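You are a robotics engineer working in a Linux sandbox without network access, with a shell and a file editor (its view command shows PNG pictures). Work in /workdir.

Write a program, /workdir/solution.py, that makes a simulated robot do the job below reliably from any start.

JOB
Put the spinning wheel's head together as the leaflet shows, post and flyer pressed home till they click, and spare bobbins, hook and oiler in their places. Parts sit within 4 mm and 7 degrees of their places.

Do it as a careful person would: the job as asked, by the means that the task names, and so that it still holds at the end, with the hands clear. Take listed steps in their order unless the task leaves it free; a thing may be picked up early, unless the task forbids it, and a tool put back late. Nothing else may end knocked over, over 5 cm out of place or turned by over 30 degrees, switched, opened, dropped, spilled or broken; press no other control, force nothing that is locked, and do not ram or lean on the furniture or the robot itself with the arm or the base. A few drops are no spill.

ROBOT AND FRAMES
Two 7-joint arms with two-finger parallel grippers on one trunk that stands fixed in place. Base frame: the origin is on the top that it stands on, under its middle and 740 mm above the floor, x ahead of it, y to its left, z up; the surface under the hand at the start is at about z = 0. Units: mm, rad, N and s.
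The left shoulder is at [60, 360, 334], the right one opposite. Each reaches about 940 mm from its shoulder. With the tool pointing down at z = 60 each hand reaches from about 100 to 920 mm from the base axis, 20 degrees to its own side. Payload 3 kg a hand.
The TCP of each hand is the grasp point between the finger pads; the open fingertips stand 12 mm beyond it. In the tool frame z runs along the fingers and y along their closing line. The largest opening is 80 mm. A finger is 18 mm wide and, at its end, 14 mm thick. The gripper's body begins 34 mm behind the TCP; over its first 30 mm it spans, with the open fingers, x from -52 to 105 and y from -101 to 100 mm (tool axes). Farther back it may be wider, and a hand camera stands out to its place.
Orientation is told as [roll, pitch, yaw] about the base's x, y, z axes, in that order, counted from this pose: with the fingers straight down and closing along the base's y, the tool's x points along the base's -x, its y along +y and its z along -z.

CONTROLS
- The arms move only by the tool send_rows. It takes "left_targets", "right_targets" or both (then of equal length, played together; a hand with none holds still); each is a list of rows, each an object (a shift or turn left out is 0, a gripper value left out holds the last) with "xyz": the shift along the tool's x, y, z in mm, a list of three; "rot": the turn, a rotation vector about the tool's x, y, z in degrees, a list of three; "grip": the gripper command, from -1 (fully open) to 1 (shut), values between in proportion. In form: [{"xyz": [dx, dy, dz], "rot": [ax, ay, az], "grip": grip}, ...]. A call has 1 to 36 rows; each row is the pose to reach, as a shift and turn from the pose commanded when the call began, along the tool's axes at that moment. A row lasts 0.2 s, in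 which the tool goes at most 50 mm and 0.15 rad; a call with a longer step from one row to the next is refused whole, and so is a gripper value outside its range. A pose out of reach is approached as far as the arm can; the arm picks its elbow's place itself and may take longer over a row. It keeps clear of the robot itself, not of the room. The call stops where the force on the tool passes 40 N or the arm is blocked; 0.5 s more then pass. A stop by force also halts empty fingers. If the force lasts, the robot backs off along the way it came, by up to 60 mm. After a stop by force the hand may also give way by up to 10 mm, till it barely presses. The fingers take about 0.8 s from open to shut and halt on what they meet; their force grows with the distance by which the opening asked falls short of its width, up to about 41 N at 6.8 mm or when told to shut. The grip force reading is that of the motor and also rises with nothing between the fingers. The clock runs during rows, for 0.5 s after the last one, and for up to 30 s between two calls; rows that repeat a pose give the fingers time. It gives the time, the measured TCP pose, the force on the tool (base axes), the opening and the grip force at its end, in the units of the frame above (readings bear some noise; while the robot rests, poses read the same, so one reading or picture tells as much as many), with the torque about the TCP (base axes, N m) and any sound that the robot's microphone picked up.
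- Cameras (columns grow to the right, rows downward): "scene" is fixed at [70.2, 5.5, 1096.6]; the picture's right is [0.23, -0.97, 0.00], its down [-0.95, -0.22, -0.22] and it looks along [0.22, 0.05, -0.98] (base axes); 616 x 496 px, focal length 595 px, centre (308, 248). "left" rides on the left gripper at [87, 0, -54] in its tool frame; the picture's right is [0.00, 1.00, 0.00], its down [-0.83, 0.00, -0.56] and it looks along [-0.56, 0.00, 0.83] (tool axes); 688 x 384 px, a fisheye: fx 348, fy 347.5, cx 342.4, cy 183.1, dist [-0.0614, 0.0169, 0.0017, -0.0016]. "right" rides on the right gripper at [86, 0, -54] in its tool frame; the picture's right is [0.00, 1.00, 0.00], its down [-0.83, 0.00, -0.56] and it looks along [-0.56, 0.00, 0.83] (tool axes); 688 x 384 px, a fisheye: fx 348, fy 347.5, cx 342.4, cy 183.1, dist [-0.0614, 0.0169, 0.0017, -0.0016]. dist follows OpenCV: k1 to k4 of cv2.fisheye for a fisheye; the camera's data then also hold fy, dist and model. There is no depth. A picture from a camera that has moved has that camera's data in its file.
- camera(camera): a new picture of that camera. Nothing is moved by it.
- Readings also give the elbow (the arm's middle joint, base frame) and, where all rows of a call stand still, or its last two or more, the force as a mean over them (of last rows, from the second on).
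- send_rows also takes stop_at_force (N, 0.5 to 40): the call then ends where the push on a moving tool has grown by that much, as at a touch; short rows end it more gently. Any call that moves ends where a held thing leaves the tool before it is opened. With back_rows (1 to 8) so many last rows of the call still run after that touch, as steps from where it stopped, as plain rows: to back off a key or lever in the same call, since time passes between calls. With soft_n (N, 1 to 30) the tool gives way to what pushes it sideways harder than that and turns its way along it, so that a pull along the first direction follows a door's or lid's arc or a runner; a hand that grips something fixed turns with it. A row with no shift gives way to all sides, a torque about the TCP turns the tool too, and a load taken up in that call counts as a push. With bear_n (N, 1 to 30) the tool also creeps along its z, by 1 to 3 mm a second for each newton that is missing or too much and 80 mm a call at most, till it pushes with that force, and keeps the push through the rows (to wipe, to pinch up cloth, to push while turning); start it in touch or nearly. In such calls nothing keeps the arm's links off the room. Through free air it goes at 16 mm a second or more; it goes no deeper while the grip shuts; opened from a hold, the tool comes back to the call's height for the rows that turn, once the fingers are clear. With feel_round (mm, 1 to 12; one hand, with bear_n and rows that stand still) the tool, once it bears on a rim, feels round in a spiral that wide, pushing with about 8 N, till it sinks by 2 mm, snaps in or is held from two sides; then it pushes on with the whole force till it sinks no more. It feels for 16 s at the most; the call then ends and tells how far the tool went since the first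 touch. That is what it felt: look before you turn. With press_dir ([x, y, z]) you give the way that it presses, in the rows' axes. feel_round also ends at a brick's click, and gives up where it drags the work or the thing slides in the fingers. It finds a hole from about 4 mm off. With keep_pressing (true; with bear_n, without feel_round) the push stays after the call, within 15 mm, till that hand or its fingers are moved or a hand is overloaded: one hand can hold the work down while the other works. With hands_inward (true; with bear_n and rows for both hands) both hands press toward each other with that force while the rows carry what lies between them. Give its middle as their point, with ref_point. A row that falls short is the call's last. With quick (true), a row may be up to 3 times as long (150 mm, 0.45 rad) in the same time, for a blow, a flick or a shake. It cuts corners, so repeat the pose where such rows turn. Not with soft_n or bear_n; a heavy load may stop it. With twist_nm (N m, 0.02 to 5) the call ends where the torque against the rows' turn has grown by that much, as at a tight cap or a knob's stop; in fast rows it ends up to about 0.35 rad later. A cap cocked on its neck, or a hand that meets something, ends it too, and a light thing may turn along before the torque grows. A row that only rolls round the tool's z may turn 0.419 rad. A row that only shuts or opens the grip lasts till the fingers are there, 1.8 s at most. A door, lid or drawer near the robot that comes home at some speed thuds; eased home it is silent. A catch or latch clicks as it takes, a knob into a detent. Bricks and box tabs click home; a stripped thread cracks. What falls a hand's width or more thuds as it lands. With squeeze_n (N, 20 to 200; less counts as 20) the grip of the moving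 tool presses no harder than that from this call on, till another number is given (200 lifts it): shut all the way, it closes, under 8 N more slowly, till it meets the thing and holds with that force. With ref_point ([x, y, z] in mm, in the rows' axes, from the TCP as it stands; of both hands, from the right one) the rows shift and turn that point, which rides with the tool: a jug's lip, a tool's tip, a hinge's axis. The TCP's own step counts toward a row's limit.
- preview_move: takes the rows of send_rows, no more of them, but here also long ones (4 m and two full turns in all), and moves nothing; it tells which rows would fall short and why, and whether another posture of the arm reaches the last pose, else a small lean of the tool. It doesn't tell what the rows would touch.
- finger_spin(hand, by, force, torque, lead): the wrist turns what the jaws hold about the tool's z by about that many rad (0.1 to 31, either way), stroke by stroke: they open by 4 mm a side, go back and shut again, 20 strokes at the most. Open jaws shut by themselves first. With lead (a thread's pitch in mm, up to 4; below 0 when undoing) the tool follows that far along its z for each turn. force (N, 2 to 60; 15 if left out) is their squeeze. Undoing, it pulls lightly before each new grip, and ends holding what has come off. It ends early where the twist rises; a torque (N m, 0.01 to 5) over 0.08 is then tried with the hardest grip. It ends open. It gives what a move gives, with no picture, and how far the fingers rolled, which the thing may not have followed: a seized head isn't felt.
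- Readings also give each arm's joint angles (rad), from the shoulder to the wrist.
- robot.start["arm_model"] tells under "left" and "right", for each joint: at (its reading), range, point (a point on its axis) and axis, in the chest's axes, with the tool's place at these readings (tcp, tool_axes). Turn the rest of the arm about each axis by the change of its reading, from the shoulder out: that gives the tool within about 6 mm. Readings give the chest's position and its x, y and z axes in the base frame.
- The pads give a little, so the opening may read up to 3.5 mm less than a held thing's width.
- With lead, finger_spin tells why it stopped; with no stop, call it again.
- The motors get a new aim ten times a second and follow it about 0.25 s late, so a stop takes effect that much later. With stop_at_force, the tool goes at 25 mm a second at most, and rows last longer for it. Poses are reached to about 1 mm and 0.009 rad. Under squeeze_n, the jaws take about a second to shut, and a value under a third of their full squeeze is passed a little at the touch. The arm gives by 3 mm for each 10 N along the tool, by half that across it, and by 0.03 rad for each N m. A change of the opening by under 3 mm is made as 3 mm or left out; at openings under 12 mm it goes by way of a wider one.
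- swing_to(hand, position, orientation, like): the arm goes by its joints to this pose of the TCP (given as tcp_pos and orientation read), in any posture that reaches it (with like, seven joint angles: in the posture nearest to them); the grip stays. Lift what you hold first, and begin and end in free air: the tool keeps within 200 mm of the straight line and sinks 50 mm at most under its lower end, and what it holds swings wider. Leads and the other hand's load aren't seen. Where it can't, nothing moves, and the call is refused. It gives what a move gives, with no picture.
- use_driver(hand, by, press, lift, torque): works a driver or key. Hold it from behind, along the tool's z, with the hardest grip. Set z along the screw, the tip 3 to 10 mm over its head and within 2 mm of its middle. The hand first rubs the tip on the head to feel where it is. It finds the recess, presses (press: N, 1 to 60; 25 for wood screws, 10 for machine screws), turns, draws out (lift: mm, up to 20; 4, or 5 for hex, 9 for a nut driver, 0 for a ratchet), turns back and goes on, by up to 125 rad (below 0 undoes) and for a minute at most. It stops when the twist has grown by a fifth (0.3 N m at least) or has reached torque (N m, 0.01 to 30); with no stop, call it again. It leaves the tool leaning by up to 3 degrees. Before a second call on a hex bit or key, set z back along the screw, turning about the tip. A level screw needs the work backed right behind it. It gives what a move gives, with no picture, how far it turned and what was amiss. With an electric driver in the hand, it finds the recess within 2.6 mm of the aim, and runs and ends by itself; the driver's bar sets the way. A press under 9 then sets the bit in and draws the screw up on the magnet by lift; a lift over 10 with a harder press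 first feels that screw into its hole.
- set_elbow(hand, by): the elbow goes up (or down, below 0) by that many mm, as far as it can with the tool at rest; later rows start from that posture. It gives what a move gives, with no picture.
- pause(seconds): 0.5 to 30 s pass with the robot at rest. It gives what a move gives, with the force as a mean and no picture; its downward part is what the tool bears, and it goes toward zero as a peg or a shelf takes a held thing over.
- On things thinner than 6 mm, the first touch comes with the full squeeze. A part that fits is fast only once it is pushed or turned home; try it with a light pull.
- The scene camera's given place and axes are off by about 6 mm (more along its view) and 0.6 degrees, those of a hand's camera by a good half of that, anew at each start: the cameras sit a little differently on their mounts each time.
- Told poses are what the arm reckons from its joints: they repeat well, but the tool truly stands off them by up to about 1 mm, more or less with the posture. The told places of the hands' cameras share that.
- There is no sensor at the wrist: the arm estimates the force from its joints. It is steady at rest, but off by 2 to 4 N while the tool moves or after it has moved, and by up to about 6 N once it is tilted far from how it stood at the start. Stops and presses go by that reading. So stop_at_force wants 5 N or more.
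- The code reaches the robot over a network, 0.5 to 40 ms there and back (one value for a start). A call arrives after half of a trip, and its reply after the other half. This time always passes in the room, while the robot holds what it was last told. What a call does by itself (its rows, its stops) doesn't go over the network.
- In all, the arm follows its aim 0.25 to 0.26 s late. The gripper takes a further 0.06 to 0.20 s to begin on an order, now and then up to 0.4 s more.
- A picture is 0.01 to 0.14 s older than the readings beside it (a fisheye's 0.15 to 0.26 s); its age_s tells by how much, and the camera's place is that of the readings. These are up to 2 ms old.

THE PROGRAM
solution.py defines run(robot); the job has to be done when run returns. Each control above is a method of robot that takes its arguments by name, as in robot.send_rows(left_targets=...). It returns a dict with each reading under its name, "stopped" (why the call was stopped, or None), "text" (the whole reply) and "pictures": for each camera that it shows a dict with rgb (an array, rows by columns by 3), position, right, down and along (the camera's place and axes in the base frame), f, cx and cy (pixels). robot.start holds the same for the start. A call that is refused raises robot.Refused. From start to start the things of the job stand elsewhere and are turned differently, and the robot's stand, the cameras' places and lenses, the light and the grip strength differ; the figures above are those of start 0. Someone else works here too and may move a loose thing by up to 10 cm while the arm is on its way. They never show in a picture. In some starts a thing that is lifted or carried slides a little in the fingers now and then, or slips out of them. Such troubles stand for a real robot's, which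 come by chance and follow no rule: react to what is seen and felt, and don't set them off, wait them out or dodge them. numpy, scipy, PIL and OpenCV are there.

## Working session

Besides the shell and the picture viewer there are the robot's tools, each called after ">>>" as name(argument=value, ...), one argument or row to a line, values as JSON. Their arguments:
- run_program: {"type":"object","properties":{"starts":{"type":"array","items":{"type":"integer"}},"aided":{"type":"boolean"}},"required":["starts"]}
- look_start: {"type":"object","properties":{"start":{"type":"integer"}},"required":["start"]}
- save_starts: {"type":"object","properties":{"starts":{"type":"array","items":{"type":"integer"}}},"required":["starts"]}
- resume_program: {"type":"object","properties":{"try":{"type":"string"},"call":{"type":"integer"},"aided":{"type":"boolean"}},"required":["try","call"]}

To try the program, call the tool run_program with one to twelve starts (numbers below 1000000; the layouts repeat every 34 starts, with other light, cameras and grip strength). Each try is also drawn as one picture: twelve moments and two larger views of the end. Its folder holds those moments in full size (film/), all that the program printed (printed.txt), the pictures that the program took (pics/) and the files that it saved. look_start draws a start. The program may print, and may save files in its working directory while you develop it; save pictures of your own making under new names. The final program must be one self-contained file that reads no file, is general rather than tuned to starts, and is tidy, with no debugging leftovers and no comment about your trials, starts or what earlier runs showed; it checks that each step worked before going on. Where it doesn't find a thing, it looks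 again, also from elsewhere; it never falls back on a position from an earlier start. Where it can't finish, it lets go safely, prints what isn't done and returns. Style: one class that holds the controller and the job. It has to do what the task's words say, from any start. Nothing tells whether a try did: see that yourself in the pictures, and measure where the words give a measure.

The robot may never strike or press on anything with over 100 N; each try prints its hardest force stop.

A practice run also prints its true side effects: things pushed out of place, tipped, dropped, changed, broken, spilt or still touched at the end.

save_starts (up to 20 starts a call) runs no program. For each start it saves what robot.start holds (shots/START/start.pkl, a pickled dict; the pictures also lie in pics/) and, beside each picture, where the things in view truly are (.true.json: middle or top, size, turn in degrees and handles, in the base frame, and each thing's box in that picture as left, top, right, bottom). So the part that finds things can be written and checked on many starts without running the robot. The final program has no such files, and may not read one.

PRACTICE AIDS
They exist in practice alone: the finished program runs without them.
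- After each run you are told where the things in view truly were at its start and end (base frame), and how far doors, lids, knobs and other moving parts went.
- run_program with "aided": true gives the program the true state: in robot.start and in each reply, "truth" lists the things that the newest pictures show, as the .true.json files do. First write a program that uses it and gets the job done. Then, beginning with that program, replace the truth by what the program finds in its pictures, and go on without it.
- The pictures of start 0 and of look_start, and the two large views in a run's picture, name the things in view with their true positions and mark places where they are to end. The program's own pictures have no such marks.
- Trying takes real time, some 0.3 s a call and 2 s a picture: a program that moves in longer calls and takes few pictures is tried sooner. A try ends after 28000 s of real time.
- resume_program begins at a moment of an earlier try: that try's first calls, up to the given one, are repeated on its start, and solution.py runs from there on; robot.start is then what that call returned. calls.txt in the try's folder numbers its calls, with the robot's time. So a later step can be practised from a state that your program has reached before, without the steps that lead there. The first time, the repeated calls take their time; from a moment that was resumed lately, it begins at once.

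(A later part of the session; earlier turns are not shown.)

```bash
cd /workdir/my; cat src/1_geom.py src/2_models.py
```

```text
"""Assemble the spinning wheel's head as its leaflet shows.

Every thing is known by a small solid model. The models are matched to the
pictures to find the things, and they serve to keep the arms clear of them.
Lengths are in mm; a pose is a 4 x 4 matrix; a part's own z runs along its axis.
"""
from collections import namedtuple
from heapq import merge
from types import SimpleNamespace

import cv2
import numpy as np
from scipy import ndimage
from scipy.sparse.csgraph import dijkstra
from scipy.spatial.transform import Rotation

X, Y, Z = np.eye(3)


# ---------------------------------------------------------------- poses

def shift(x=0.0, y=0.0, z=0.0):
    T = np.eye(4)
    T[:3, 3] = x, y, z
    return T


def turn(axis, degrees):
    T = np.eye(4)
    T[:3, :3] = Rotation.from_rotvec(np.radians(degrees) * np.asarray(axis, float)).as_matrix()
    return T


def twist(v):
    """The pose of a shift (three values) and a rotation vector (three more)."""
    T = shift(*v[:3])
    T[:3, :3] = Rotation.from_rotvec(v[3:6]).as_matrix()
    return T


def untwist(T):
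    return np.r_[T[:3, 3], Rotation.from_matrix(T[:3, :3]).as_rotvec()]


def inverse(T):
    out = np.zeros_like(T)
    out[..., :3, :3] = np.swapaxes(T[..., :3, :3], -1, -2)
    out[..., :3, 3] = -np.einsum('...ji,...j->...i', T[..., :3, :3], T[..., :3, 3])
    out[..., 3, 3] = 1
    return out


def carry(T, points):
    """Points (n, 3) taken through one pose or through a stack of poses."""
    return np.asarray(points, float) @ np.swapaxes(T[..., :3, :3], -1, -2) + T[..., None, :3, 3]


def spot(T, point=(0, 0, 0)):
    return T[..., :3, :3] @ np.asarray(point, float) + T[..., :3, 3]


def unit(v):
    return v / np.maximum(np.linalg.norm(v, axis=-1, keepdims=True), 1e-9)


def frame(origin, z, x_hint):
    z = unit(np.asarray(z, float))
    y = unit(np.cross(z, x_hint))
    T = shift(*origin)
    T[:3, :3] = np.c_[np.cross(y, z), y, z]
    return T


def between(A, B, share):
    return A @ twist(share * untwist(inverse(A) @ B))


def angle(a, b):
    return np.degrees(np.arccos(np.clip(np.sum(unit(a) * unit(b), -1), -1, 1)))


# ---------------------------------------------------------------- solids

Solid = namedtuple('Solid', 'pose half round top fillet corner stuff')
Rim = namedtuple('Rim', 'pose half round')
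Solids = namedtuple('Solids', 'axes centre half round')


def box(x, y, z, stuff, fillet=0.0, corner=0.0, at=np.eye(4)):
    span = np.array([x, y, z], float)
    return Solid(at @ shift(*span.mean(1)), np.ptp(span, axis=1) / 2, False, 0.0, fillet, corner, stuff)


def rod(z0, z1, radius, stuff, top=None, fillet=0.0, at=np.eye(4)):
    """A cylinder along z, or a cone if the radius at its top is given."""
    half = np.array([radius, radius, (z1 - z0) / 2], float)
    return Solid(at @ shift(z=(z0 + z1) / 2), half, True, radius if top is None else top, fillet, 0.0, stuff)


def hole(at, width, length=None):
    """The rim of a round or oblong hole that opens toward the z of its pose."""
    return Rim(at, np.array([length or width, width]) / 2, length is None)


def pack(placed):
    """Pairs of a pose and a list of solids, as arrays."""
    poses = np.array([T @ s.pose for T, solids in placed for s in solids]).reshape(-1, 4, 4)
    flat = [s for _, solids in placed for s in solids]
    half = np.array([[(s.half[0] + s.top) / 2] * 2 + [s.half[2]] if s.round else s.half for s in flat])
    return Solids(poses[:, :3, :3], poses[:, :3, 3], half.reshape(-1, 3), np.array([s.round for s in flat], bool))


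def pick_out(solids, keep):
    return Solids(*(a[keep] for a in solids))


def local(solids, points):
    """Points (n, 3) in the axes of each solid: three arrays (n, m)."""
    origin = np.einsum('mji,mj->im', solids.axes, solids.centre)
    return [(points @ solids.axes[:, :, i].T - origin[i]).astype(np.float32) for i in range(3)]


def distances(solids, points):
    """Signed distance from each point to each solid."""
    x, y, z = local(solids, points)
    hx, hy, hz = solids.half.T.astype(np.float32)
    a = np.where(solids.round, np.hypot(x, y), np.abs(x)) - hx
    b = np.where(solids.round, np.float32(-1e4), np.abs(y) - hy)
    c = np.abs(z) - hz
    outside = np.sqrt(np.maximum(a, 0) ** 2 + np.maximum(b, 0) ** 2 + np.maximum(c, 0) ** 2)
    return outside + np.minimum(np.maximum(np.maximum(a, b), c), 0)


def clearance(solids, centres, radii, enough=40.0):
    """Least gap between each set of balls (k, n, 3) and the solids, at most `enough`."""
    gaps = np.full(len(centres), float(enough))
    for i in range(0, len(centres), 16):
        points = centres[i:i + 16].reshape(-1, 3)
        reach = np.tile(radii, len(points) // len(radii))
        middle = (points.min(0) + points.max(0)) / 2
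        span = (np.linalg.norm(points - middle, axis=1) + reach).max()
        near = pick_out(solids, distances(solids, middle[None])[0] < span + enough)
        if len(near.centre):
            gap = (distances(near, points).min(1) - reach).reshape(-1, len(radii)).min(1)
            gaps[i:i + 16] = np.minimum(gap, enough)
    return gaps


def hidden(solids, eye, points, slack=0.7):
    """Whether a solid lies on the line from each point to the eye."""
    if not len(points) or not len(solids.centre):
        return np.zeros(len(points), bool)
    start = local(solids, points + slack * unit(eye - points))
    step = [e - s for e, s in zip(local(solids, eye[None]), start)]
    half = np.maximum(solids.half.T - 0.15, 0.05).astype(np.float32)
    with np.errstate(divide='ignore', invalid='ignore'):
        ends = [((-h - s) / d, (h - s) / d) for h, s, d in zip(half, start, step)]
        enter, leave = [np.minimum(*e) for e in ends], [np.maximum(*e) for e in ends]
        a = step[0] ** 2 + step[1] ** 2
        b = start[0] * step[0] + start[1] * step[1]
        root = np.sqrt(b * b - a * (start[0] ** 2 + start[1] ** 2 - half[0] ** 2))
        first = np.where(solids.round, (-b - root) / a, np.maximum(enter[0], enter[1]))
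        last = np.where(solids.round, (-b + root) / a, np.minimum(leave[0], leave[1]))
        return (np.maximum(np.maximum(first, enter[2]), 0) < np.minimum(np.minimum(last, leave[2]), 1)).any(1)


def fill(solids, size=6.0):
    """Balls (x, y, z, radius) that cover the outside of some solids."""
    balls = []
    for s in solids:
        r = min(size, s.half[:2].min())
        inner = np.maximum(s.half - r, 0)
        axes = [np.linspace(-h, h, int(np.ceil(h / max(r, 3) * 1.2)) + 1) for h in inner]
        if s.round:
            ring = np.linspace(0, 2 * np.pi, max(int(inner[0] / r * 4), 1), endpoint=False)
            points = np.array([(inner[0] * np.cos(a), inner[0] * np.sin(a), z) for a in ring for z in axes[2]])
        else:
            points = np.stack(np.meshgrid(*axes), -1).reshape(-1, 3)
            points = points[(np.abs(points) >= inner - 1e-6).any(1)]
        balls.append(np.c_[carry(s.pose, points), np.full(len(points), r)])
    return np.vstack(balls)
# ---------------------------------------------------------------- the things

Model = namedtuple('Model', 'solids rims')
ALONG_X = turn(Y, 90)
FLIP = turn(X, 180)
BASE_TOP, BOARD_TOP = 30.0, 20.0
MORTISE, OILER_HOLE, HOOK_HOLE = (-60, -40), (-115, 45), (-60, 45)
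PIN_HOLES = (25, 45), (105, 45)
POST_TOP, BORE, TENON = 128.0, 96.0, 23.0
SHAFT = 146.0


def bobbin(stuff, radius):
    return Model([rod(-42.5, -35.3, 25.7, 'beech', fillet=2), rod(-35.3, 35.3, radius, stuff),
                  rod(35.3, 42.5, 25.7, 'beech', fillet=2)],
                 [hole(shift(z=42.5), 9.6), hole(FLIP @ shift(z=42.5), 9.6)])


def slab(length, width, height, stuff, fillet, corner):
    return box((-length / 2, length / 2), (-width / 2, width / 2), (0, height), stuff, fillet, corner)


PIN = Model([rod(-59, 58.5, 4, 'steel', fillet=0.5)], [])
MODELS = {
    'base': Model([slab(290, 160, BASE_TOP, 'mahogany', 4, 20)],
                  [hole(shift(*MORTISE, BASE_TOP), 24.3, 30.4), hole(shift(*OILER_HOLE, BASE_TOP), 25.8),
                   hole(shift(*HOOK_HOLE, BASE_TOP), 15.8)] + [hole(shift(*p, BASE_TOP), 9.4) for p in PIN_HOLES]),
    'spindle board': Model([slab(220, 215, BOARD_TOP, 'beech', 1.7, 8), box((45, 57), (-82.5, -52.5), (20, 49), 'beech')],
                           [hole(shift(-75, 77.5, BOARD_TOP), 26.2), hole(shift(0, 2.5, BOARD_TOP), 9.6),
                            hole(shift(75, 2.5, BOARD_TOP), 24.4, 30.6)]),
    'bobbin board': Model([slab(220, 215, BOARD_TOP, 'beech', 1.7, 8)], []),
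    'post': Model([box((-18, 18), (-20, 20), (0, POST_TOP), 'mahogany', 4),
                   box((-15, 15), (-12, 12), (-TENON, 0), 'mahogany', 1)],
                  [hole(turn(Z, a) @ shift(18, 0, BORE) @ ALONG_X, d) for a in (0, 180) for d in (8.6, 17.3)]
                  + [hole(shift(z=POST_TOP), 9)]),
    'spindle': Model([rod(-24, -20.8, 21, 'beech'), rod(-20.8, -12.3, 15.2, 'beech'), rod(-12.3, -9.8, 26.8, 'beech'),
                      rod(-9.8, -3, 19, 'beech'), rod(-3, 0, 27, 'beech'), rod(0, SHAFT, 3.5, 'steel', fillet=1.5)], []),
    'washer': Model([rod(-2.5, 2.5, 14, 'black', fillet=0.5)], [hole(shift(z=2.5), 10), hole(FLIP @ shift(z=2.5), 10)]),
    'empty bobbin': bobbin('beech', 10.3),
    'red bobbin': bobbin('red', 21.4),
    'green bobbin': bobbin('green', 21.4),
    'flyer': Model([box((-8.5, 8.5), (-43.5, 43.5), (0, 20), 'mahogany', 2), rod(20, 40, 8, 'brass'),
                    box((-5, 5), (-43.5, -33), (-80, 0), 'mahogany', 2), box((-5, 5), (33, 43.5), (-80, 0), 'mahogany', 2)],
                   [hole(FLIP, 9.5)]),
    'knob': Model([rod(-18, 0, 3.8, 'beech'), rod(0, 5, 6.7, 'beech', top=11), rod(5, 16.6, 11, 'beech'),
                   rod(16.6, 22, 11, 'beech', top=7)], []),
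    'inner pin': PIN,
    'outer pin': PIN,
    'hook': Model([rod(0, 54, 7, 'blue', fillet=1), rod(54, 108, 0.8, 'steel')], []),
    'oiler': Model([rod(0, 50, 12, 'yellow', fillet=1), rod(50, 56, 12, 'yellow', top=6), rod(56, 63, 6, 'red'),
                    rod(63, 80, 6, 'red', top=1.6)], []),
    'leaflet': Model([box((-210, 210), (0, 297), (-3, 0), 'paper', at=shift(y=-96.5) @ turn(X, 63.2)),
                      box((-210, 210), (-60, 96), (0, 60), 'paper')], []),
}

# A hold is the tool's pose in a part's frame. At pitch 0 the tool comes down the part's axis; at a
# pitch above 0 it leans over with its camera toward the part's +z, below 0 with the camera toward -z.
# With the fingers in the way, the part has to be let go `early` mm before it is home.
Hold = namedtuple('Hold', 'pose width cost early')
Part = namedtuple('Part', 'holds rolls squeeze entry')
ANY_ROLL, HALF_TURNS = range(0, 360, 15), (0, 180)


def holds(height, width, pitches, cost=0.0, short=0.0, rolls=(0,), early=0.0):
    return [Hold(turn(Z, roll) @ shift(z=height) @ turn(Y, pitch + 180) @ shift(z=-short), width, cost + abs(roll % 90) / 900, early)
            for pitch in pitches for roll in rolls]


def both(*pitches):
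    return [sign * pitch for pitch in pitches for sign in (1, -1)]


PIN_PART = Part(holds(48, 8, (0, 15, -15), 0.3) + holds(40, 8, both(30), 0.2) + holds(10, 8, (45, 60), 0.0)
                + holds(40, 8, (45, 60, 75), 0.4), ANY_ROLL, 200, 20)
SPARE_BOBBIN = Part(holds(39, 52, (0, 15, -15, 30, -30), short=3) + holds(22, 43, (45, 60, 75, 90), 0.6), ANY_ROLL, 200, 100)
PARTS = {
    'post': Part([hold for roll, width in ((0, 40), (90, 36)) for hold in
                  holds(110, width, [0] + both(15, 30, 45), rolls=[roll]) + holds(110, width, both(60, 70), rolls=[roll])
                  + holds(85, width, both(70, 80, 90), rolls=[roll])], HALF_TURNS, 200, TENON),
    'spindle': Part(holds(-10, 54, both(105, 120), short=-2)
                    + holds(45, 7, both(60, 75, 90, 105, 120), 0.5, early=64)
                    + holds(75, 7, both(75, 90, 105), 0.9, early=94), ANY_ROLL, 200, SHAFT),
    'washer': Part(holds(5, 28, both(90), short=8, early=2.5) + holds(4, 28, both(75), short=10, early=5), ANY_ROLL, 20, 100),
    'empty bobbin': Part(holds(0, 20.6, both(90)) + holds(-8, 20.6, both(75), 0.3) + holds(8, 20.6, both(105), 0.3),
                         ANY_ROLL, 200, 105),
    'flyer': Part(holds(31.5, 16, both(90, 75), short=3, rolls=(0, 15, -15))
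                  + holds(33, 16, both(100, 108), 0.1, short=4, rolls=(0, 10, -10))
                  + holds(35, 16, both(60, 45), 0.4), HALF_TURNS, 200, 20),
    'knob': Part(holds(16, 22, (0, 15, -15)) + holds(17, 22, both(30, 45, 60)), ANY_ROLL, 20, 18),
    'inner pin': PIN_PART,
    'outer pin': PIN_PART,
    'red bobbin': SPARE_BOBBIN,
    'green bobbin': SPARE_BOBBIN,
    'oiler': Part(holds(50, 24, (0, 15, -15)) + holds(47, 24, both(30)) + holds(42, 24, both(45, 60), 0.1), ANY_ROLL, 20, 20),
    'hook': Part(holds(46, 14, (40, 50, 60, 70, 80)) + holds(85, 1.6, (0, 15, -15, 30, -30), 3.0), ANY_ROLL, 200, 20),
}
```

```bash
cd /workdir/my; cat src/3_vision.py src/4_arm.py
```

```text
# ---------------------------------------------------------------- pictures

Outline = namedtuple('Outline', 'points outward along run weight')


def read_picture(picture):
    """A picture with its lens and its told pose."""
    left, _, right = np.linalg.svd(np.array([picture['right'], picture['down'], picture['along']], float).T)
    told = shift(*picture['position'])
    told[:3, :3] = left @ right
    return SimpleNamespace(
        rgb=picture['rgb'], image=cv2.GaussianBlur(picture['rgb'].astype(np.float32), (0, 0), 0.7), told=told,
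        focal=np.array([picture['f'], picture.get('fy', picture['f'])]),
        centre=np.array([picture['cx'], picture['cy']], float),
        lens=np.array(picture['dist']) if picture.get('model') == 'fisheye' else None)


def bend(lens, theta):
    t2 = theta * theta
    return theta * (1 + t2 * (lens[0] + t2 * (lens[1] + t2 * (lens[2] + t2 * lens[3]))))


def project(view, seen):
    """Pixels of points that are given in the camera's axes."""
    r = np.hypot(seen[..., 0], seen[..., 1]) + 1e-9
    if view.lens is None:
        scale = 1 / np.maximum(seen[..., 2], 1e-3)
    else:
        scale = bend(view.lens, np.minimum(np.arctan2(r, seen[..., 2]), 1.4)) / r
    return seen[..., :2] * scale[..., None] * view.focal + view.centre


def in_picture(view, pixels, border=3):
    rows, columns = view.image.shape[:2]
    inside = (pixels > border).all(-1) & (pixels[..., 0] < columns - 1 - border) & (pixels[..., 1] < rows - 1 - border)
    if view.lens is not None:
        inside &= np.linalg.norm(pixels - view.centre, axis=-1) < 345 - border
    return inside


def sample(image, pixels):
    """Values of an image at any array of pixel positions."""
    flat = pixels.reshape(-1, 2).astype(np.float32)
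    padded = np.zeros(((len(flat) // 1024 + 1) * 1024, 2), np.float32)
    padded[:len(flat)] = flat
    values = cv2.remap(image, padded.reshape(-1, 1024, 2), None, cv2.INTER_LINEAR, borderMode=cv2.BORDER_REPLICATE)
    return values.reshape(len(padded), -1)[:len(flat)].reshape(pixels.shape[:-1] + image.shape[2:])


def perimeter(half, is_round, corner, step):
    """Runs of points and outward normals round a circle or a rectangle."""
    def arc(centre, radius, start, sweep):
        count = max(int(radius * sweep / step), 4)
        a = start + (np.arange(count) + 0.5) * sweep / count
        normals = np.c_[np.cos(a), np.sin(a), np.zeros(count)]
        return centre + radius * normals, normals

    if is_round:
        return [arc(np.zeros(3), half[0], 0, 2 * np.pi)]
    runs = []
    for quarter, (normal, side) in enumerate(((X, Y), (Y, -X), (-X, -Y), (-Y, X))):
        reach, length = np.abs(normal[:2]) @ half[:2], np.abs(side[:2]) @ half[:2] - max(corner, 1)
        s = np.linspace(-length, length, max(int(2 * length / step), 3))[:, None]
        runs.append((normal * reach + s * side, np.tile(normal, (len(s), 1))))
        if corner:
            runs.append(arc(normal * (reach - corner) + side * length, corner, quarter * np.pi / 2, np.pi / 2))
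    return runs


def outline(model, eye, step):
    """Points along the edges that a model shows to an eye, both in the model's frame."""
    runs = []

    def edge(at, e, points, first, second, fillet, is_hole=False):
        along = np.cross(first, second)
        sight = e - points
        facing = (np.sum(first * sight, 1) > 0).astype(int) + (np.sum(second * sight, 1) > 0)
        outward = unit(np.cross(along, sight))
        outward *= np.where(np.sum(outward * (first + second), 1) < 0, -1, 1)[:, None]
        bulge = np.where((facing == 2)[:, None], unit(first + second), outward)
        weight = np.where(facing == 0, 0, np.where((facing == 1) | is_hole, 1, 0.4))
        if is_hole:
            weight = weight * (e[2] > 0)
        keep(at, points + fillet * (bulge - first - second), outward, along, weight)

    def keep(at, points, outward, along, weight):
        runs.append((carry(at, points), outward @ at[:3, :3].T, along @ at[:3, :3].T,
                     np.full(len(points), len(runs)), weight))

    for s in model.solids:
        e = spot(inverse(s.pose), eye)
        for end in (-1, 1):
            half = np.array([s.top, s.top]) if s.round and end > 0 else s.half
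            for points, normals in perimeter(half, s.round, s.corner, step):
                edge(s.pose, e, points + end * s.half[2] * Z, np.tile(end * Z, (len(points), 1)), normals, s.fillet)
        length = max(s.half[2] - s.fillet - 0.5, 0.5)
        z = np.linspace(-length, length, max(int(2 * length / step), 3))[:, None]
        ones = np.ones_like(z)
        if s.round:
            slope, middle = (s.top - s.half[0]) / (2 * s.half[2]), (s.top + s.half[0]) / 2
            ratio = (middle + slope * e[2]) / max(np.hypot(e[0], e[1]), 1e-6)
            for a in np.arctan2(e[1], e[0]) + np.array([-1, 1]) * np.arccos(ratio) if abs(ratio) < 1 else ():
                radial = np.array([np.cos(a), np.sin(a), 0])
                keep(s.pose, (middle + slope * z) * radial + z * Z, ones * unit(radial - slope * Z),
                     ones * unit(Z + slope * radial), ones[:, 0])
        elif not s.corner:
            for a, b in ((1, 1), (1, -1), (-1, 1), (-1, -1)):
                edge(s.pose, e, s.half * (a, b, 0) + z * Z, ones * a * X, ones * b * Y, s.fillet)
    for rim in model.rims:
        e = spot(inverse(rim.pose), eye)
        for points, normals in perimeter(rim.half, rim.round, 0, step):
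            edge(rim.pose, e, points, np.tile(Z, (len(points), 1)), -normals, 0, True)
    whole = Outline(*(np.concatenate(column) for column in zip(*runs)))
    return Outline(*(column[whole.weight > 0] for column in whole))


def drawn(view, seen, outward, along):
    """Pixels and unit normals of an outline that is given in the camera's axes."""
    pixels = project(view, seen)
    tangent = project(view, seen + 0.1 * along) - pixels
    normals = unit(np.stack([tangent[..., 1], -tangent[..., 0]], -1))
    side = np.sum(normals * (project(view, seen + 0.1 * outward) - pixels), -1)
    return pixels, normals * np.where(side < 0, -1, 1)[..., None]


def edge_profiles(view, pixels, normals, run, reach):
    """Contrast across each outline point, every half pixel; a change of hue counts more than one of light."""
    offsets = np.arange(-reach - 1.5, reach + 1.6, 0.5)
    colours = sample(view.image, pixels[:, None] + offsets[:, None] * normals[:, None])
    total, count = colours.copy(), np.ones((len(run), 1, 1), np.float32)
    for k in (1, 2, 3):
        linked = ((run[k:] == run[:-k]) & (np.linalg.norm(pixels[k:] - pixels[:-k], axis=1) < 3 * k))[:, None, None]
        total[k:] += linked * colours[:-k]
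        total[:-k] += linked * colours[k:]
        count[k:] += linked
        count[:-k] += linked
    colours = total / count
    change, mean = (colours[:, 4:] - colours[:, :-4]), colours.mean(1, keepdims=True)
    light = np.sum(change * unit(mean), -1)
    hue = np.maximum(np.sum(change ** 2, -1) - light ** 2, 0)
    return offsets[2:-2], np.sqrt(light ** 2 + 5 * hue) / (np.linalg.norm(mean, axis=-1) + 40)


def nearest_edges(view, pixels, normals, run, reach):
    """How far along its normal each outline point is from an edge in the picture, and how clear that edge is."""
    offsets, contrast = edge_profiles(view, pixels, normals, run, reach)
    before, here, after = contrast[:, :-2], contrast[:, 1:-1], contrast[:, 2:]
    offsets = offsets[1:-1]
    clear = np.where((here >= before) & (here > after), here ** 2 / (here ** 2 + 0.07 ** 2), 0)
    best = np.argmax(clear * np.exp(-0.7 * (offsets / reach) ** 2), 1)
    rows = np.arange(len(best))
    a, b, c = before[rows, best], here[rows, best], after[rows, best]
    return offsets[best] + 0.25 * (a - c) / np.minimum(a - 2 * b + c, -1e-6) * (clear[rows, best] > 0), clear[rows, best]
# ---------------------------------------------------------------- the arms

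HANDS = 'left', 'right'
POINTING_DOWN = np.diag([-1.0, 1.0, -1.0])
CAMERA_MOUNT = frame((86.6, 0, -53.9), (-0.5624, 0, 0.8269), Y)

# Link lengths (along, offset, twist in quarter turns) and how each arm counts its joints.
LINKS = (0, 0, 0), (0, 0, -1), (0, 316, 1), (82.5, 0, 1), (-82.5, 384, -1), (0, 0, 1), (88, 207, 1)
JOINT_SIGN = {'left': np.array([-1, 1, -1, -1, -1, -1, -1.0]), 'right': np.array([1, 1, 1, -1, 1, -1, 1.0])}
JOINT_ZERO = np.array([0, 0, 0, 0, 0, np.pi, np.pi])

# Balls (link, x, y, z, radius) that cover an arm from the shoulder to the wrist.
ARM_BALLS = np.array([
    (0, 0, -65, 0, 60), (0, 0, -25, -60, 60), (0, 0, 0, -120, 60), (0, 0, 0, -170, 60),
    (1, 0, 0, 25, 58), (1, 0, 0, 70, 58), (1, 0, -65, 30, 58), (1, 0, -120, 0, 58), (1, 0, -170, 0, 58),
    (2, 0, 0, -110, 60), (2, 20, 10, -60, 56), (2, 82, 55, 0, 56), (2, 82, 20, 0, 56),
    (3, 0, 0, 20, 56), (3, 0, 0, 55, 56), (3, -45, 35, 25, 56), (3, -82, 70, 0, 58), (3, -82, 110, 0, 58),
    (4, 0, 0, -225, 58), (4, 0, 45, -180, 48), (4, 0, 80, -135, 34), (4, 0, 85, -95, 36), (4, 0, 85, -55, 40),
    (4, 0, 75, 0, 54), (4, 0, 45, 0, 54),
    (5, 0, 0, 0, 52), (5, 45, 10, 0, 52), (5, 88, 35, 0, 48), (5, 88, -10, 0, 48),
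    (6, 0, 0, -160, 47), (6, 0, 0, -135, 47),
    (6, 40, 40, -128, 24), (6, 40, -40, -128, 24), (6, -40, 40, -128, 24), (6, -40, -40, -128, 24)], float)
ARM_LINK = ARM_BALLS[:, 0].astype(int)

HAND_BODY = [box((-21, 21), (-103, 103), (-110, -34), 'robot'), box((-54, -21), (-15, 15), (-82, -43), 'black')]
HAND_BALLS = np.array(
    [(x, y, -40, 6) for x in (-15, 15) for y in np.linspace(-97, 97, 19)]
    + [(x, y, z, 7) for x in (-15, 15) for y in (-96, 96) for z in (-54, -70)]
    + [(0, y, z, r) for y in np.linspace(-80, 80, 9) for z, r in ((-55, 22), (-88, 27))]
    + [(x, y, z, 5) for x in (-49, -34) for y in (-10, 10) for z in (-48, -62, -77)] + [(-40, 0, -60, 16)]
    + [(x, y, z, 4.5) for x, z in ((75.5, -62.5), (84, -57), (92.5, -52), (98, -59.5), (103, -67.5)) for y in (-10, 0, 10)]
    + [(89, 0, -69, 16), (68, 0, -79, 9), (50, 0, -86, 9), (32, 0, -92, 12)], float)

HAND_HULL = np.array([(0, y, -70, 42) for y in (-68, -23, 23, 68)] + [(0, y, -8, 24) for y in (-40, 0, 40)]
                     + [(94, 0, -65, 24), (-36, 0, -62, 26)], float)

# The table, the wall behind it, the camera's mast and the arms' feet.
ROOM = ([box((-70, 800), (-3000, 3000), (-100, 0), 'table'), box((745, 900), (-3000, 3000), (-100, 2000), 'wall'),
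         rod(0, 75, 50, 'robot'), box((-110, 78), (-30, 30), (70, 105), 'robot'),
         rod(0, 900, 20, 'robot', at=shift(z=95) @ turn(Y, -12))]
        + [rod(0, 300, 60, 'robot', at=shift(60, y)) for y in (-360, 360)]
        + [rod(0, 130, 76, 'robot', at=shift(60, y)) for y in (-360, 360)]
        + [box((-98, 60), (y - 97, y + 97), (0, 110), 'robot') for y in (-360, 360)])
# The controller keeps the wrists and hands this far from the arms' feet.
FEET = pack([(shift(60, y), [rod(0, 130, 99, 'robot'), rod(0, 300, 80, 'robot')]) for y in (-360, 360)])


def finger_balls(width):
    section = (3.2, 9, 3), (7, 9, 3), (11, 9, 3), (3.2, 2, 3), (11, 2, 3), (3.2, -4, 3), (11, -4, 3), \
        (14, -11, 4.5), (18, -18, 5), (20, -27, 6.5)
    return np.array([(x * (max(r + 5, 9.2) - r), side * (width / 2 + y), z, r)
                     for side in (-1, 1) for x in (-1, 0, 1) for y, z, r in section])


def finger_solids(width):
    solids = []
    for side in (np.eye(4), turn(Z, 180)):
        at = side @ shift(y=width / 2)
        solids += [box((-9, 9), (0, 9), (-6, 12), 'black', at=at), box((-9, 9), (9, 14), (-6, 12), 'robot', at=at),
                   box((-11, 11), (-6, 6), (-12, 10), 'robot', at=at @ shift(0, 15, -11) @ turn(X, 32)),
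                   box((-11, 11), (12, 27), (-36, -17), 'robot', at=at)]
    return solids


def link_poses(arm, joints):
    """The poses (n, 7, 4, 4) of an arm's links; the last is the tool's."""
    q = np.atleast_2d(joints) * arm.sign + JOINT_ZERO
    cos, sin = np.cos(q)[..., None], np.sin(q)[..., None]
    x, y, z, p = (np.tile(v, (len(q), 1)) for v in (X, Y, Z, arm.shoulder))
    poses = np.zeros((len(q), 7, 4, 4))
    poses[..., 3, 3] = 1
    for i, (along, offset, quarter) in enumerate(LINKS):
        if quarter:
            y, z = quarter * z, -quarter * y
        p = p + along * x + offset * z
        x, y = cos[:, i] * x + sin[:, i] * y, cos[:, i] * y - sin[:, i] * x
        poses[:, i, :3] = np.stack([x, y, z, p], -1)
    return poses


def postures(arm, tools, count=72):
    """All joint sets (n, k, 7) that reach the tool poses, and each one's room to its limits."""
    def dot(a, b):
        return np.sum(a * b, -1)

    last = np.linspace(arm.low[6], arm.high[6], count + 2)[1:-1] * arm.sign[6] + JOINT_ZERO[6]
    tx, ty, tz, tp = (tools[:, None, :3, i] for i in range(4))
    x6 = np.cos(last)[:, None] * tx - np.sin(last)[:, None] * ty
    wrist = tp - 207 * tz - 88 * x6 - arm.shoulder
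    a, b = 384 * 316 - 82.5 ** 2, 82.5 * 700
    sets = []
    with np.errstate(invalid='ignore'):
        q4 = -np.arctan2(b, a) - np.arccos((dot(wrist, wrist) - 316 ** 2 - 384 ** 2 - 2 * 82.5 ** 2) / (2 * np.hypot(a, b)))
        c4, s4 = np.cos(q4)[..., None], np.sin(q4)[..., None]
        across, along = 316 * s4 + 82.5 * c4 - 82.5, 316 * c4 - 82.5 * s4 + 384
        wx, wy = dot(wrist, x6), dot(wrist, -tz)
        for wrist_side in (1, -1):
            q6 = np.arctan2(wx, wy) + wrist_side * np.arccos(along[..., 0] / np.hypot(wx, wy))
            c6, s6 = np.cos(q6)[..., None], np.sin(q6)[..., None]
            y4, x5 = s6 * x6 - c6 * tz, c6 * x6 + s6 * tz
            x4 = (wrist - along * y4) / across
            q5 = np.arctan2(-dot(x5, np.cross(x4, y4)), dot(x5, x4))
            x3, z3 = c4 * x4 - s4 * y4, s4 * x4 + c4 * y4
            for lean in (1, -1):
                q2, q1 = lean * np.arccos(z3[..., 2]), np.arctan2(lean * z3[..., 1], lean * z3[..., 0])
                ahead = x3[..., 0] * np.cos(q1) + x3[..., 1] * np.sin(q1)
                q3 = np.arctan2(x3[..., 1] * np.cos(q1) - x3[..., 0] * np.sin(q1), ahead * np.cos(q2) - x3[..., 2] * np.sin(q2))
                sets.append(np.stack([q1, q2, q3, q4, q5, q6, np.broadcast_to(last, q1.shape)], -1))
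    middle = (arm.low + arm.high) / 2
    joints = ((np.concatenate(sets, 1) - JOINT_ZERO) * arm.sign - middle + np.pi) % (2 * np.pi) - np.pi + middle
    room = np.minimum(joints - arm.low, arm.high - joints).min(-1)
    return joints, np.nan_to_num(room, nan=-1.0)


def strain(arm, joints):
    """How awkward postures are: near a limit, stretched out, or with the elbow far round."""
    room = np.minimum(joints - arm.low, arm.high - joints)
    return (np.sum(np.maximum(0.45 - room, 0) ** 2, -1) * 12 + 6 * np.maximum(1.2 - joints[..., 3], 0) ** 2
            + 0.15 * joints[..., 2] ** 2 + 0.12 * joints[..., 4] ** 2 + 0.1 * joints[..., 0] ** 2)


def follow(arm, joints, tools):
    """The joint sets by which an arm runs through tool poses with least motion, or None."""
    q, path = np.array(joints, float), []
    for goal in tools:
        for _ in range(8):
            links = link_poses(arm, q)[0]
            error = np.r_[goal[:3, 3] - links[6, :3, 3],
                          300 * Rotation.from_matrix(goal[:3, :3] @ links[6, :3, :3].T).as_rotvec()]
            if np.abs(error).max() < 0.3:
                break
            axes = links[:, :3, 2] * arm.sign[:, None]
            J = np.c_[np.cross(axes, links[6, :3, 3] - links[:, :3, 3]), 300 * axes].T
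            q = q + np.clip(J.T @ np.linalg.solve(J @ J.T + 25 * np.eye(6), error), -0.3, 0.3)
        else:
            return None
        path.append(q)


def relax(arm, joints):
    """The least awkward posture near the given one that holds the tool in the same pose."""
    tool = link_poses(arm, joints)[:, 6]
    q, room = (a[0] for a in postures(arm, tool, 500))
    near = (room > 0.02) & (np.abs(q - joints).max(1) < 0.3)
    return q[near][np.argmin(strain(arm, q[near]))] if near.any() else joints


def arm_balls(links):
    """Centres (n, m, 3) of an arm's balls, from its link poses."""
    at = links[:, ARM_LINK]
    return np.einsum('nmij,mj->nmi', at[..., :3, :3], ARM_BALLS[:, 1:4]) + at[..., :3, 3]


def ball_gaps(centres, radii, others, other_radii):
    """Least gap between two sets of balls, for each of n postures."""
    apart = np.linalg.norm(centres[:, :, None] - others[:, None], axis=-1)
    return (apart - radii[:, None] - other_radii).min((1, 2))


def subdivide(poses, step=15.0, degrees=5.0):
    """Poses in short steps along straight lines through the given ones, the first left out."""
    fine = []
    for A, B in zip(poses, poses[1:]):
        change = untwist(inverse(A) @ B)
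        count = int(max(np.linalg.norm(change[:3]) / step, np.degrees(np.linalg.norm(change[3:])) / degrees)) + 1
        fine += [A @ twist(change * (i + 1) / count) for i in range(count)]
    return fine
```

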